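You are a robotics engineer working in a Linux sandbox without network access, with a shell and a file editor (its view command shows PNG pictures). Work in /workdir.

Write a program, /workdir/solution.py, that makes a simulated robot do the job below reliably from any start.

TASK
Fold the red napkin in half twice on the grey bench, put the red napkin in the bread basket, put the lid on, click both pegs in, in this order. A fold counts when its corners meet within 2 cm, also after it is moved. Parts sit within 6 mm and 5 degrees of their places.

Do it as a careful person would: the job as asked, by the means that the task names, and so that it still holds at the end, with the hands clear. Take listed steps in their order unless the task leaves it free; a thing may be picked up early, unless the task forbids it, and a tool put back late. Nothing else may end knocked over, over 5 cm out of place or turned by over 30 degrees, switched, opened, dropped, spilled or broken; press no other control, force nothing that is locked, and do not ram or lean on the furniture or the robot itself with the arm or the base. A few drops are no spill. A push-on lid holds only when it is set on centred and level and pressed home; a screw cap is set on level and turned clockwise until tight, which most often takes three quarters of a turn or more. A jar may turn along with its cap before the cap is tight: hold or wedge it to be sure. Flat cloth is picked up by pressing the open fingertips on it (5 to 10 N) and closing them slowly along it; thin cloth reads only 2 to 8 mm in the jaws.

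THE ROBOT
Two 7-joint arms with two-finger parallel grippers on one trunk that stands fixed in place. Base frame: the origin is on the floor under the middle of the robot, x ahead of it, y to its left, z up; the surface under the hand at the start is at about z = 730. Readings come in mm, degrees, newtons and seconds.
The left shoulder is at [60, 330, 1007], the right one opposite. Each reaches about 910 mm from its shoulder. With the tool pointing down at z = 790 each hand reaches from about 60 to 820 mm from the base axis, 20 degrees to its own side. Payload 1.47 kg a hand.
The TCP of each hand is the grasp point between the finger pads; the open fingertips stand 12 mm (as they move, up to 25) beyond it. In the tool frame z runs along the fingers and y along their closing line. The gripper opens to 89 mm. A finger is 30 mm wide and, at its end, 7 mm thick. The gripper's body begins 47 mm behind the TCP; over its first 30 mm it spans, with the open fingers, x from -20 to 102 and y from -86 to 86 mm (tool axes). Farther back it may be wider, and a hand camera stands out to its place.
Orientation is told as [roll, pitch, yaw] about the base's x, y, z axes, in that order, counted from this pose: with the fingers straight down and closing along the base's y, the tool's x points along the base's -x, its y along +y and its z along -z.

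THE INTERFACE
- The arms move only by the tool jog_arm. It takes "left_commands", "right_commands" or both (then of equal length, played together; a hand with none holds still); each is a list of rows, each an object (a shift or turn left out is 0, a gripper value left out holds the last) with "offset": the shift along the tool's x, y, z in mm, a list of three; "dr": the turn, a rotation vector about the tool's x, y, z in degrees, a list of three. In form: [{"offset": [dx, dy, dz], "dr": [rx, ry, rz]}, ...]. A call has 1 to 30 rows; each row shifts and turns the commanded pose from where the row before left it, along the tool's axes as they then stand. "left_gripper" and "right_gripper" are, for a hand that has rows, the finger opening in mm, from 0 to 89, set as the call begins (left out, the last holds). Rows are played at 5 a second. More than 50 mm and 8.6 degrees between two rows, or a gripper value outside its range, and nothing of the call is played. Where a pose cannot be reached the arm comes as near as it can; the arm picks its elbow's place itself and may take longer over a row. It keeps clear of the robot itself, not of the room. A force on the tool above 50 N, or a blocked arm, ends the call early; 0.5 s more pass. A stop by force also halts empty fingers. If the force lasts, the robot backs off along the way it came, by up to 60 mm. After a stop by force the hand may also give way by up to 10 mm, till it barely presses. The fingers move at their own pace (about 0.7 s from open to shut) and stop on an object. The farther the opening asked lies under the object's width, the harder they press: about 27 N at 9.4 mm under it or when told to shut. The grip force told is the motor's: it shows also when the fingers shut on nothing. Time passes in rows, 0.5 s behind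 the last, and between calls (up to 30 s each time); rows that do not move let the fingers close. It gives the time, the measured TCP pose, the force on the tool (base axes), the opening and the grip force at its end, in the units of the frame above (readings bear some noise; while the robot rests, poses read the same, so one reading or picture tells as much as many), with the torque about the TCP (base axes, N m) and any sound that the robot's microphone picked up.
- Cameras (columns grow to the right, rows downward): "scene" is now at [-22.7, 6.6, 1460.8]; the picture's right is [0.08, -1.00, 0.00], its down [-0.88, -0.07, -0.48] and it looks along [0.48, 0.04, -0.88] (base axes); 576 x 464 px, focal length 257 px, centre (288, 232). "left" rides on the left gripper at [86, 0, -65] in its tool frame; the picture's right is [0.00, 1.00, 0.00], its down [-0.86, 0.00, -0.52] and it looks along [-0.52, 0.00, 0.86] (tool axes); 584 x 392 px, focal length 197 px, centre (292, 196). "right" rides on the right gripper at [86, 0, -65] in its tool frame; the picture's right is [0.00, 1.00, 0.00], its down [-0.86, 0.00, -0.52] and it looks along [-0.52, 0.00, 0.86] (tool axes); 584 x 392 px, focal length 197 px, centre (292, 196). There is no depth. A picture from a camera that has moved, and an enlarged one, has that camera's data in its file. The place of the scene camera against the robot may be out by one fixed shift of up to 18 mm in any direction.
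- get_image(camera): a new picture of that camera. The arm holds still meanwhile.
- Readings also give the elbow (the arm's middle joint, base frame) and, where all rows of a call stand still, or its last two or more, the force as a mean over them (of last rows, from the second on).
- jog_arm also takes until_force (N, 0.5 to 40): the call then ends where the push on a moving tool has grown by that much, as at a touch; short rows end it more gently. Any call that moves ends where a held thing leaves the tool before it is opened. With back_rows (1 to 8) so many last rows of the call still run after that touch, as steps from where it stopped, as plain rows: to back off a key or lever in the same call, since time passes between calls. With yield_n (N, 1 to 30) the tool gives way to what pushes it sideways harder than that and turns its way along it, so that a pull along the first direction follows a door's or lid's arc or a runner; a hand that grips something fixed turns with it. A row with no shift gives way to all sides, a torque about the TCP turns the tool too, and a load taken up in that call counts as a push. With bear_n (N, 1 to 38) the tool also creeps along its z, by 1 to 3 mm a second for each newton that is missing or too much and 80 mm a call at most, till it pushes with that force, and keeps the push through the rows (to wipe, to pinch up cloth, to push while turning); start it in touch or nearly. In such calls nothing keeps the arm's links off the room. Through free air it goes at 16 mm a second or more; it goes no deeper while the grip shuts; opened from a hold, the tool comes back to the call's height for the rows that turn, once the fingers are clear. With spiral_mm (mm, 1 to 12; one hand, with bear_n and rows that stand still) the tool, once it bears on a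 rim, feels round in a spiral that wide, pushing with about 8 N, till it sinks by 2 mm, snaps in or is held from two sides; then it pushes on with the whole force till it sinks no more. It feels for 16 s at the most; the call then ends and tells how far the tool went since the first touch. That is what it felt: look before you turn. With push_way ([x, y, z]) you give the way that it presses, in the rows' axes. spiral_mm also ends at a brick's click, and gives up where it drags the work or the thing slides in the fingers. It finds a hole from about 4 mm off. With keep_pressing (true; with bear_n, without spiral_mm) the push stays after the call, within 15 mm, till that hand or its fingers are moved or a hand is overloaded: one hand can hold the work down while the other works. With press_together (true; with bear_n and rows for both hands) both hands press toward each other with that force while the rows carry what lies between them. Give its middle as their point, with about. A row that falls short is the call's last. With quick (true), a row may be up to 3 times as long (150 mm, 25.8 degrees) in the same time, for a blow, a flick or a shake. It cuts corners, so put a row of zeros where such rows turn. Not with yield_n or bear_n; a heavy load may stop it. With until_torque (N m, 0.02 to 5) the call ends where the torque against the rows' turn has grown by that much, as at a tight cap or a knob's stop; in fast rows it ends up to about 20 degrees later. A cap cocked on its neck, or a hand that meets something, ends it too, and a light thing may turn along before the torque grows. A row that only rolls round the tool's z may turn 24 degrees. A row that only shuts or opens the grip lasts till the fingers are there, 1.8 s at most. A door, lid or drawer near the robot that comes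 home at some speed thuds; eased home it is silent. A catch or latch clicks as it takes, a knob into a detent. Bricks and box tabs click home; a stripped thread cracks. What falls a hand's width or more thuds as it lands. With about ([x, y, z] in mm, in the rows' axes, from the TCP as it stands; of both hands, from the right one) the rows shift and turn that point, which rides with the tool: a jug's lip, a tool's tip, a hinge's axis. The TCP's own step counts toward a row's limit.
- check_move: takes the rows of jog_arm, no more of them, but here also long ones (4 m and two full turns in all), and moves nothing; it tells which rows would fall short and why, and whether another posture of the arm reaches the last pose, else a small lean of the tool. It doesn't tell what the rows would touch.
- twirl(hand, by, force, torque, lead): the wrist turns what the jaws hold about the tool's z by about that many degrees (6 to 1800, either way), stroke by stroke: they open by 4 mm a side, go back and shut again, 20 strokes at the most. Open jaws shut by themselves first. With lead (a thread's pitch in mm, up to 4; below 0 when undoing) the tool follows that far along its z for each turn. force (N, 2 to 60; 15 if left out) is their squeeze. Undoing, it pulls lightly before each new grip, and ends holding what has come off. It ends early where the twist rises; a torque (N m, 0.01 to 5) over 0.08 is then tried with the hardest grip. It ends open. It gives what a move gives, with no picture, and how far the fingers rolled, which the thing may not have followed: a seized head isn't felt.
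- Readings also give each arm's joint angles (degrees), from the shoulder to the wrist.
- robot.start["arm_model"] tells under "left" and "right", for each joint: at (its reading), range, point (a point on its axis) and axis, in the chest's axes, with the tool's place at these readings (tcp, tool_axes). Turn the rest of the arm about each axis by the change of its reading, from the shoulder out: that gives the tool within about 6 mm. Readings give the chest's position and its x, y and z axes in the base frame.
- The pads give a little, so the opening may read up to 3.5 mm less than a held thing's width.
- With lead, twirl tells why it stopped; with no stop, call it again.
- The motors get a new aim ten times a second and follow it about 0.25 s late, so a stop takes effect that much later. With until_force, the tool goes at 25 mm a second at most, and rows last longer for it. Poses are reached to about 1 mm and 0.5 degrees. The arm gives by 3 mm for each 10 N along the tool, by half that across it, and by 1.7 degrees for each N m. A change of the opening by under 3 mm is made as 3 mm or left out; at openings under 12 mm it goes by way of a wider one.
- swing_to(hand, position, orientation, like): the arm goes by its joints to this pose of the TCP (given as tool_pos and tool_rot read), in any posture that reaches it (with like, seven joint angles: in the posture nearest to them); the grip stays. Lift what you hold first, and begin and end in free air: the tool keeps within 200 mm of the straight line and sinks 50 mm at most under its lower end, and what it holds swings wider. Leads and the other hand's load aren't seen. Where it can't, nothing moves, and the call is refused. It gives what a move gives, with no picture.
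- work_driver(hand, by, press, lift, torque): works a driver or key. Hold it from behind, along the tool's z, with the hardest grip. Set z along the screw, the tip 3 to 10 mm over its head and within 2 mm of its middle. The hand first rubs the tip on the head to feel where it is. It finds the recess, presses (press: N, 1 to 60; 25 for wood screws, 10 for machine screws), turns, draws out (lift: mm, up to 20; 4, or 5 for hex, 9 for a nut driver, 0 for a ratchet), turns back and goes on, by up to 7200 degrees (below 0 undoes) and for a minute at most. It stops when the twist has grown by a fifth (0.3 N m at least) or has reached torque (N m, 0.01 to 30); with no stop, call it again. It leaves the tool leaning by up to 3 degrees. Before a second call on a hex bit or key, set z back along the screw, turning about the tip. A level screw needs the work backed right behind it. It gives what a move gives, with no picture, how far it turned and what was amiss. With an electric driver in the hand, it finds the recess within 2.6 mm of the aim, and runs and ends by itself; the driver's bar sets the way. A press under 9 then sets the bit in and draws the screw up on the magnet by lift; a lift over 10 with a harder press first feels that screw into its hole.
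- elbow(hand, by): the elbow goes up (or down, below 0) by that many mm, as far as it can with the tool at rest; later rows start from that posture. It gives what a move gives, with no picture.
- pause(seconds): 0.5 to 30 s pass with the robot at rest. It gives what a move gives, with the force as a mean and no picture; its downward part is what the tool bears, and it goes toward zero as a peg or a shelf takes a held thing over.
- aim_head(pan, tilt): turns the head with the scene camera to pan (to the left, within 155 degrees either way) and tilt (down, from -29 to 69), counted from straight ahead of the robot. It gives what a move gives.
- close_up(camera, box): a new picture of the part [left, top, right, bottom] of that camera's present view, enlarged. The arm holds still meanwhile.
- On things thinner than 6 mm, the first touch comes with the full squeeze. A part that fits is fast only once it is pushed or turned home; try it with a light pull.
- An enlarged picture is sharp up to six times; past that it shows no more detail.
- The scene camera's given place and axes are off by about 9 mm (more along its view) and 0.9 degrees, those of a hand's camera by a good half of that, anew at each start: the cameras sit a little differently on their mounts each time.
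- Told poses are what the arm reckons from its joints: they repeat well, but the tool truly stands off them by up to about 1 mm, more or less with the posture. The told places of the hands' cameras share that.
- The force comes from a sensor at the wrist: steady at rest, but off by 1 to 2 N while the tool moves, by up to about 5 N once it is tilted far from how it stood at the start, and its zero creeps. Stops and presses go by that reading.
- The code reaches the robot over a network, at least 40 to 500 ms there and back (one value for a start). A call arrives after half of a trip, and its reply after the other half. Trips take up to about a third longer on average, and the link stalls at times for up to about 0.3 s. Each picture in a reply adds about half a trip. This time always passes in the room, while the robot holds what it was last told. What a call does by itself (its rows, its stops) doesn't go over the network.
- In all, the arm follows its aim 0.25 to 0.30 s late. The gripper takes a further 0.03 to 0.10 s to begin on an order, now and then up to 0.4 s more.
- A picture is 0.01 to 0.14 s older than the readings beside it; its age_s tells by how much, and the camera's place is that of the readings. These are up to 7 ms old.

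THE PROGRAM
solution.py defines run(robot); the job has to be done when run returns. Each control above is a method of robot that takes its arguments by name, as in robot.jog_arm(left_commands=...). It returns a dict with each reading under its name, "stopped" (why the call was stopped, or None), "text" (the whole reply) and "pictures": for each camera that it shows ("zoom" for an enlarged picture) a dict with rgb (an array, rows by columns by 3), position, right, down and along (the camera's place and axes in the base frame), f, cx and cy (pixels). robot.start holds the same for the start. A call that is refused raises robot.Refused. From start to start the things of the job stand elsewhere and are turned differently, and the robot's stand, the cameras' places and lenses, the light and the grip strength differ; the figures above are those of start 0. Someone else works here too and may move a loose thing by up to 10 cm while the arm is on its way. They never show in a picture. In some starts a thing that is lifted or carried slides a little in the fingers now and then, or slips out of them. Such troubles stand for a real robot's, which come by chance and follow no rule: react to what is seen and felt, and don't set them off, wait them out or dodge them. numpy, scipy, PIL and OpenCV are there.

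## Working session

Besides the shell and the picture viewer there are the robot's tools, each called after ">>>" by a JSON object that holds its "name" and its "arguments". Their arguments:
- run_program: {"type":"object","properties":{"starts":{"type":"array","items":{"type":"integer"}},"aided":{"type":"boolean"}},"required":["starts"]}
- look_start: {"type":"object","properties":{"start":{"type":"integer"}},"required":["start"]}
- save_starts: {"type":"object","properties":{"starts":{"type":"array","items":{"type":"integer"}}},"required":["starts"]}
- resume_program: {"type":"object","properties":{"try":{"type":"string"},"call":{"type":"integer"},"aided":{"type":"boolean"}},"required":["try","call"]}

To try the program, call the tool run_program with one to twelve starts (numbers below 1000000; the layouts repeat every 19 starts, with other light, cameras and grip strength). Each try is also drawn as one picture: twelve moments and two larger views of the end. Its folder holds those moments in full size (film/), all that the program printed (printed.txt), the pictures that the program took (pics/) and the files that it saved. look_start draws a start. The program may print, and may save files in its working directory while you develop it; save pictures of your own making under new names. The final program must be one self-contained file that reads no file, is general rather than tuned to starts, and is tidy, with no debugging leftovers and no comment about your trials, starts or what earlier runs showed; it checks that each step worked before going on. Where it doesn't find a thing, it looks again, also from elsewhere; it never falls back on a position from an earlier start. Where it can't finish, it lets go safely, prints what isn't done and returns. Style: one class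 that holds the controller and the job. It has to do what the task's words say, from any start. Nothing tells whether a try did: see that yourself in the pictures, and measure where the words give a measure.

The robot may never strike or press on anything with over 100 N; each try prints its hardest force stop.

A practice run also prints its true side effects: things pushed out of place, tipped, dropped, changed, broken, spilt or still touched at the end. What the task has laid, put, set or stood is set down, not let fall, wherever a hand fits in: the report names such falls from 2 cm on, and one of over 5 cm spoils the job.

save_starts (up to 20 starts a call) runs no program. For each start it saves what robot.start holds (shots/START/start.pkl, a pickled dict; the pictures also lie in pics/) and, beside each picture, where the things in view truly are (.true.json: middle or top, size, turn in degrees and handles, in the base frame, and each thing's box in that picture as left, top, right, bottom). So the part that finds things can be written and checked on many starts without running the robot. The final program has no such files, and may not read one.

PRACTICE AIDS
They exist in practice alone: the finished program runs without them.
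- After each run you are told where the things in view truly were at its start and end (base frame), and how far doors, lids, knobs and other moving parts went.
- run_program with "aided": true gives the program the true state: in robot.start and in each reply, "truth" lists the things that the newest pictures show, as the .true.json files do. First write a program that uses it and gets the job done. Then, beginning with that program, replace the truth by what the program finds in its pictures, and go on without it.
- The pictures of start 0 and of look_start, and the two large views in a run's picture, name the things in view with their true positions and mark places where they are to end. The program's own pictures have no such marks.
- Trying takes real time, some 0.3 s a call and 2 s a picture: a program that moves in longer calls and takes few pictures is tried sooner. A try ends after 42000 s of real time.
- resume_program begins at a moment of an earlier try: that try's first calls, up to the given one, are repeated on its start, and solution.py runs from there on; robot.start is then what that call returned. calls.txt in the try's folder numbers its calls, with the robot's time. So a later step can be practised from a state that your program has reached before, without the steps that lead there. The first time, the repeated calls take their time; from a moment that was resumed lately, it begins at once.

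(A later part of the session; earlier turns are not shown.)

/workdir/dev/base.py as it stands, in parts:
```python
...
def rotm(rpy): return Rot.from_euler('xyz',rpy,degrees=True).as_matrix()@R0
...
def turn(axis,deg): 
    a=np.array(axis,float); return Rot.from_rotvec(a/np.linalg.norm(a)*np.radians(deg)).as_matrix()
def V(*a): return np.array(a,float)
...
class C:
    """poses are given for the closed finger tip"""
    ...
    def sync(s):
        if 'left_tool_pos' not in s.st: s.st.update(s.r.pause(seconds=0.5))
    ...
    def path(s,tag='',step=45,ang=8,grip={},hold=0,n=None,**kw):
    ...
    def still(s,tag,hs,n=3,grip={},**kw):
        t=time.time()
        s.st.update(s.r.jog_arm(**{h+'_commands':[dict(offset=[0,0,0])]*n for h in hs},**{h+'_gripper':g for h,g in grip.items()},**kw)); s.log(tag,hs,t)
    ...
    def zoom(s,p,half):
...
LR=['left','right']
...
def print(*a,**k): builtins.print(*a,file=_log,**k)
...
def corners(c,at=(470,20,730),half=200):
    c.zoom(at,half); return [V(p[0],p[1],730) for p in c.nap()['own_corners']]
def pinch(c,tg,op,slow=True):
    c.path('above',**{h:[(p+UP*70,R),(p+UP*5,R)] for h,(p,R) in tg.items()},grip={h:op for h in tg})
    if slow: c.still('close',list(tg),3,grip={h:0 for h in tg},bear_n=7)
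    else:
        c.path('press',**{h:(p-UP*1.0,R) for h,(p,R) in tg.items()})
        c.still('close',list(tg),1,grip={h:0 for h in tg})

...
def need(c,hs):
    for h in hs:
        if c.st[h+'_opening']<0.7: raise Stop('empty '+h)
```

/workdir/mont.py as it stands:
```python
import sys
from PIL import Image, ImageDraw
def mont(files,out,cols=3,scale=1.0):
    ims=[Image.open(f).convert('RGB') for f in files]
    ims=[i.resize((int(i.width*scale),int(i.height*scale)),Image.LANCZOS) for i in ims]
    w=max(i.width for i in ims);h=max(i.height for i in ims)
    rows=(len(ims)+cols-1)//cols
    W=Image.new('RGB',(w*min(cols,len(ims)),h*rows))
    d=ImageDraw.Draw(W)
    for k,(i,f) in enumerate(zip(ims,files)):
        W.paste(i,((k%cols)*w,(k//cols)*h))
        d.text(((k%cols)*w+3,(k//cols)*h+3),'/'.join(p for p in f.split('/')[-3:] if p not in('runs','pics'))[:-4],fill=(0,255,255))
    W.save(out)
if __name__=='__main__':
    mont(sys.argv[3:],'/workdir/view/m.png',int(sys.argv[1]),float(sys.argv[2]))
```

>>> {"name": "resume_program", "arguments": {"try": "005_start171", "call": 24, "aided": true}}

```text
start 171: the program ran to its end; ended at 67 s after 16 calls; force stops 0; side effects: none; picture: runs/006_start171/film.png
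truly, at the start (base frame, mm): red napkin middle [426.0, 38.0, 750.0], its own corners [[520.0, 85.0, 731.0], [451.0, -18.0, 731.0], [446.0, -89.0, 735.0], [336.0, 157.0, 731.0]], 30% lying open; grey bench top [475.0, 40.0, 730.0], turned -90.0 degrees; bread basket top [450.0, -345.0, 734.0], turned -55.0 degrees; bread basket middle [450.0, -345.0, 757.0], turned -55.0 degrees; woven basket lid middle [383.0, 411.0, 757.0], turned -104.0 degrees; red lid peg middle [394.0, 187.0, 740.0], turned 7.0 degrees; red lid peg middle [235.0, 171.0, 740.0], turned -21.0 degrees
truly, at the end (base frame, mm): red napkin middle [391.0, 0.0, 735.0], its own corners [[373.0, 167.0, 749.0], [398.0, -164.0, 735.0], [344.0, -168.0, 731.0], [318.0, 162.0, 731.0]], 43% lying open; grey bench top [475.0, 40.0, 730.0], turned -90.0 degrees; bread basket top [450.0, -345.0, 734.0], turned -55.0 degrees; bread basket middle [450.0, -345.0, 757.0], turned -55.0 degrees; woven basket lid middle [383.0, 411.0, 757.0], turned -104.0 degrees; red lid peg middle [392.0, 203.0, 741.0], turned 97.0 degrees; red lid peg middle [234.0, 169.0, 741.0], turned -110.0 degrees
```

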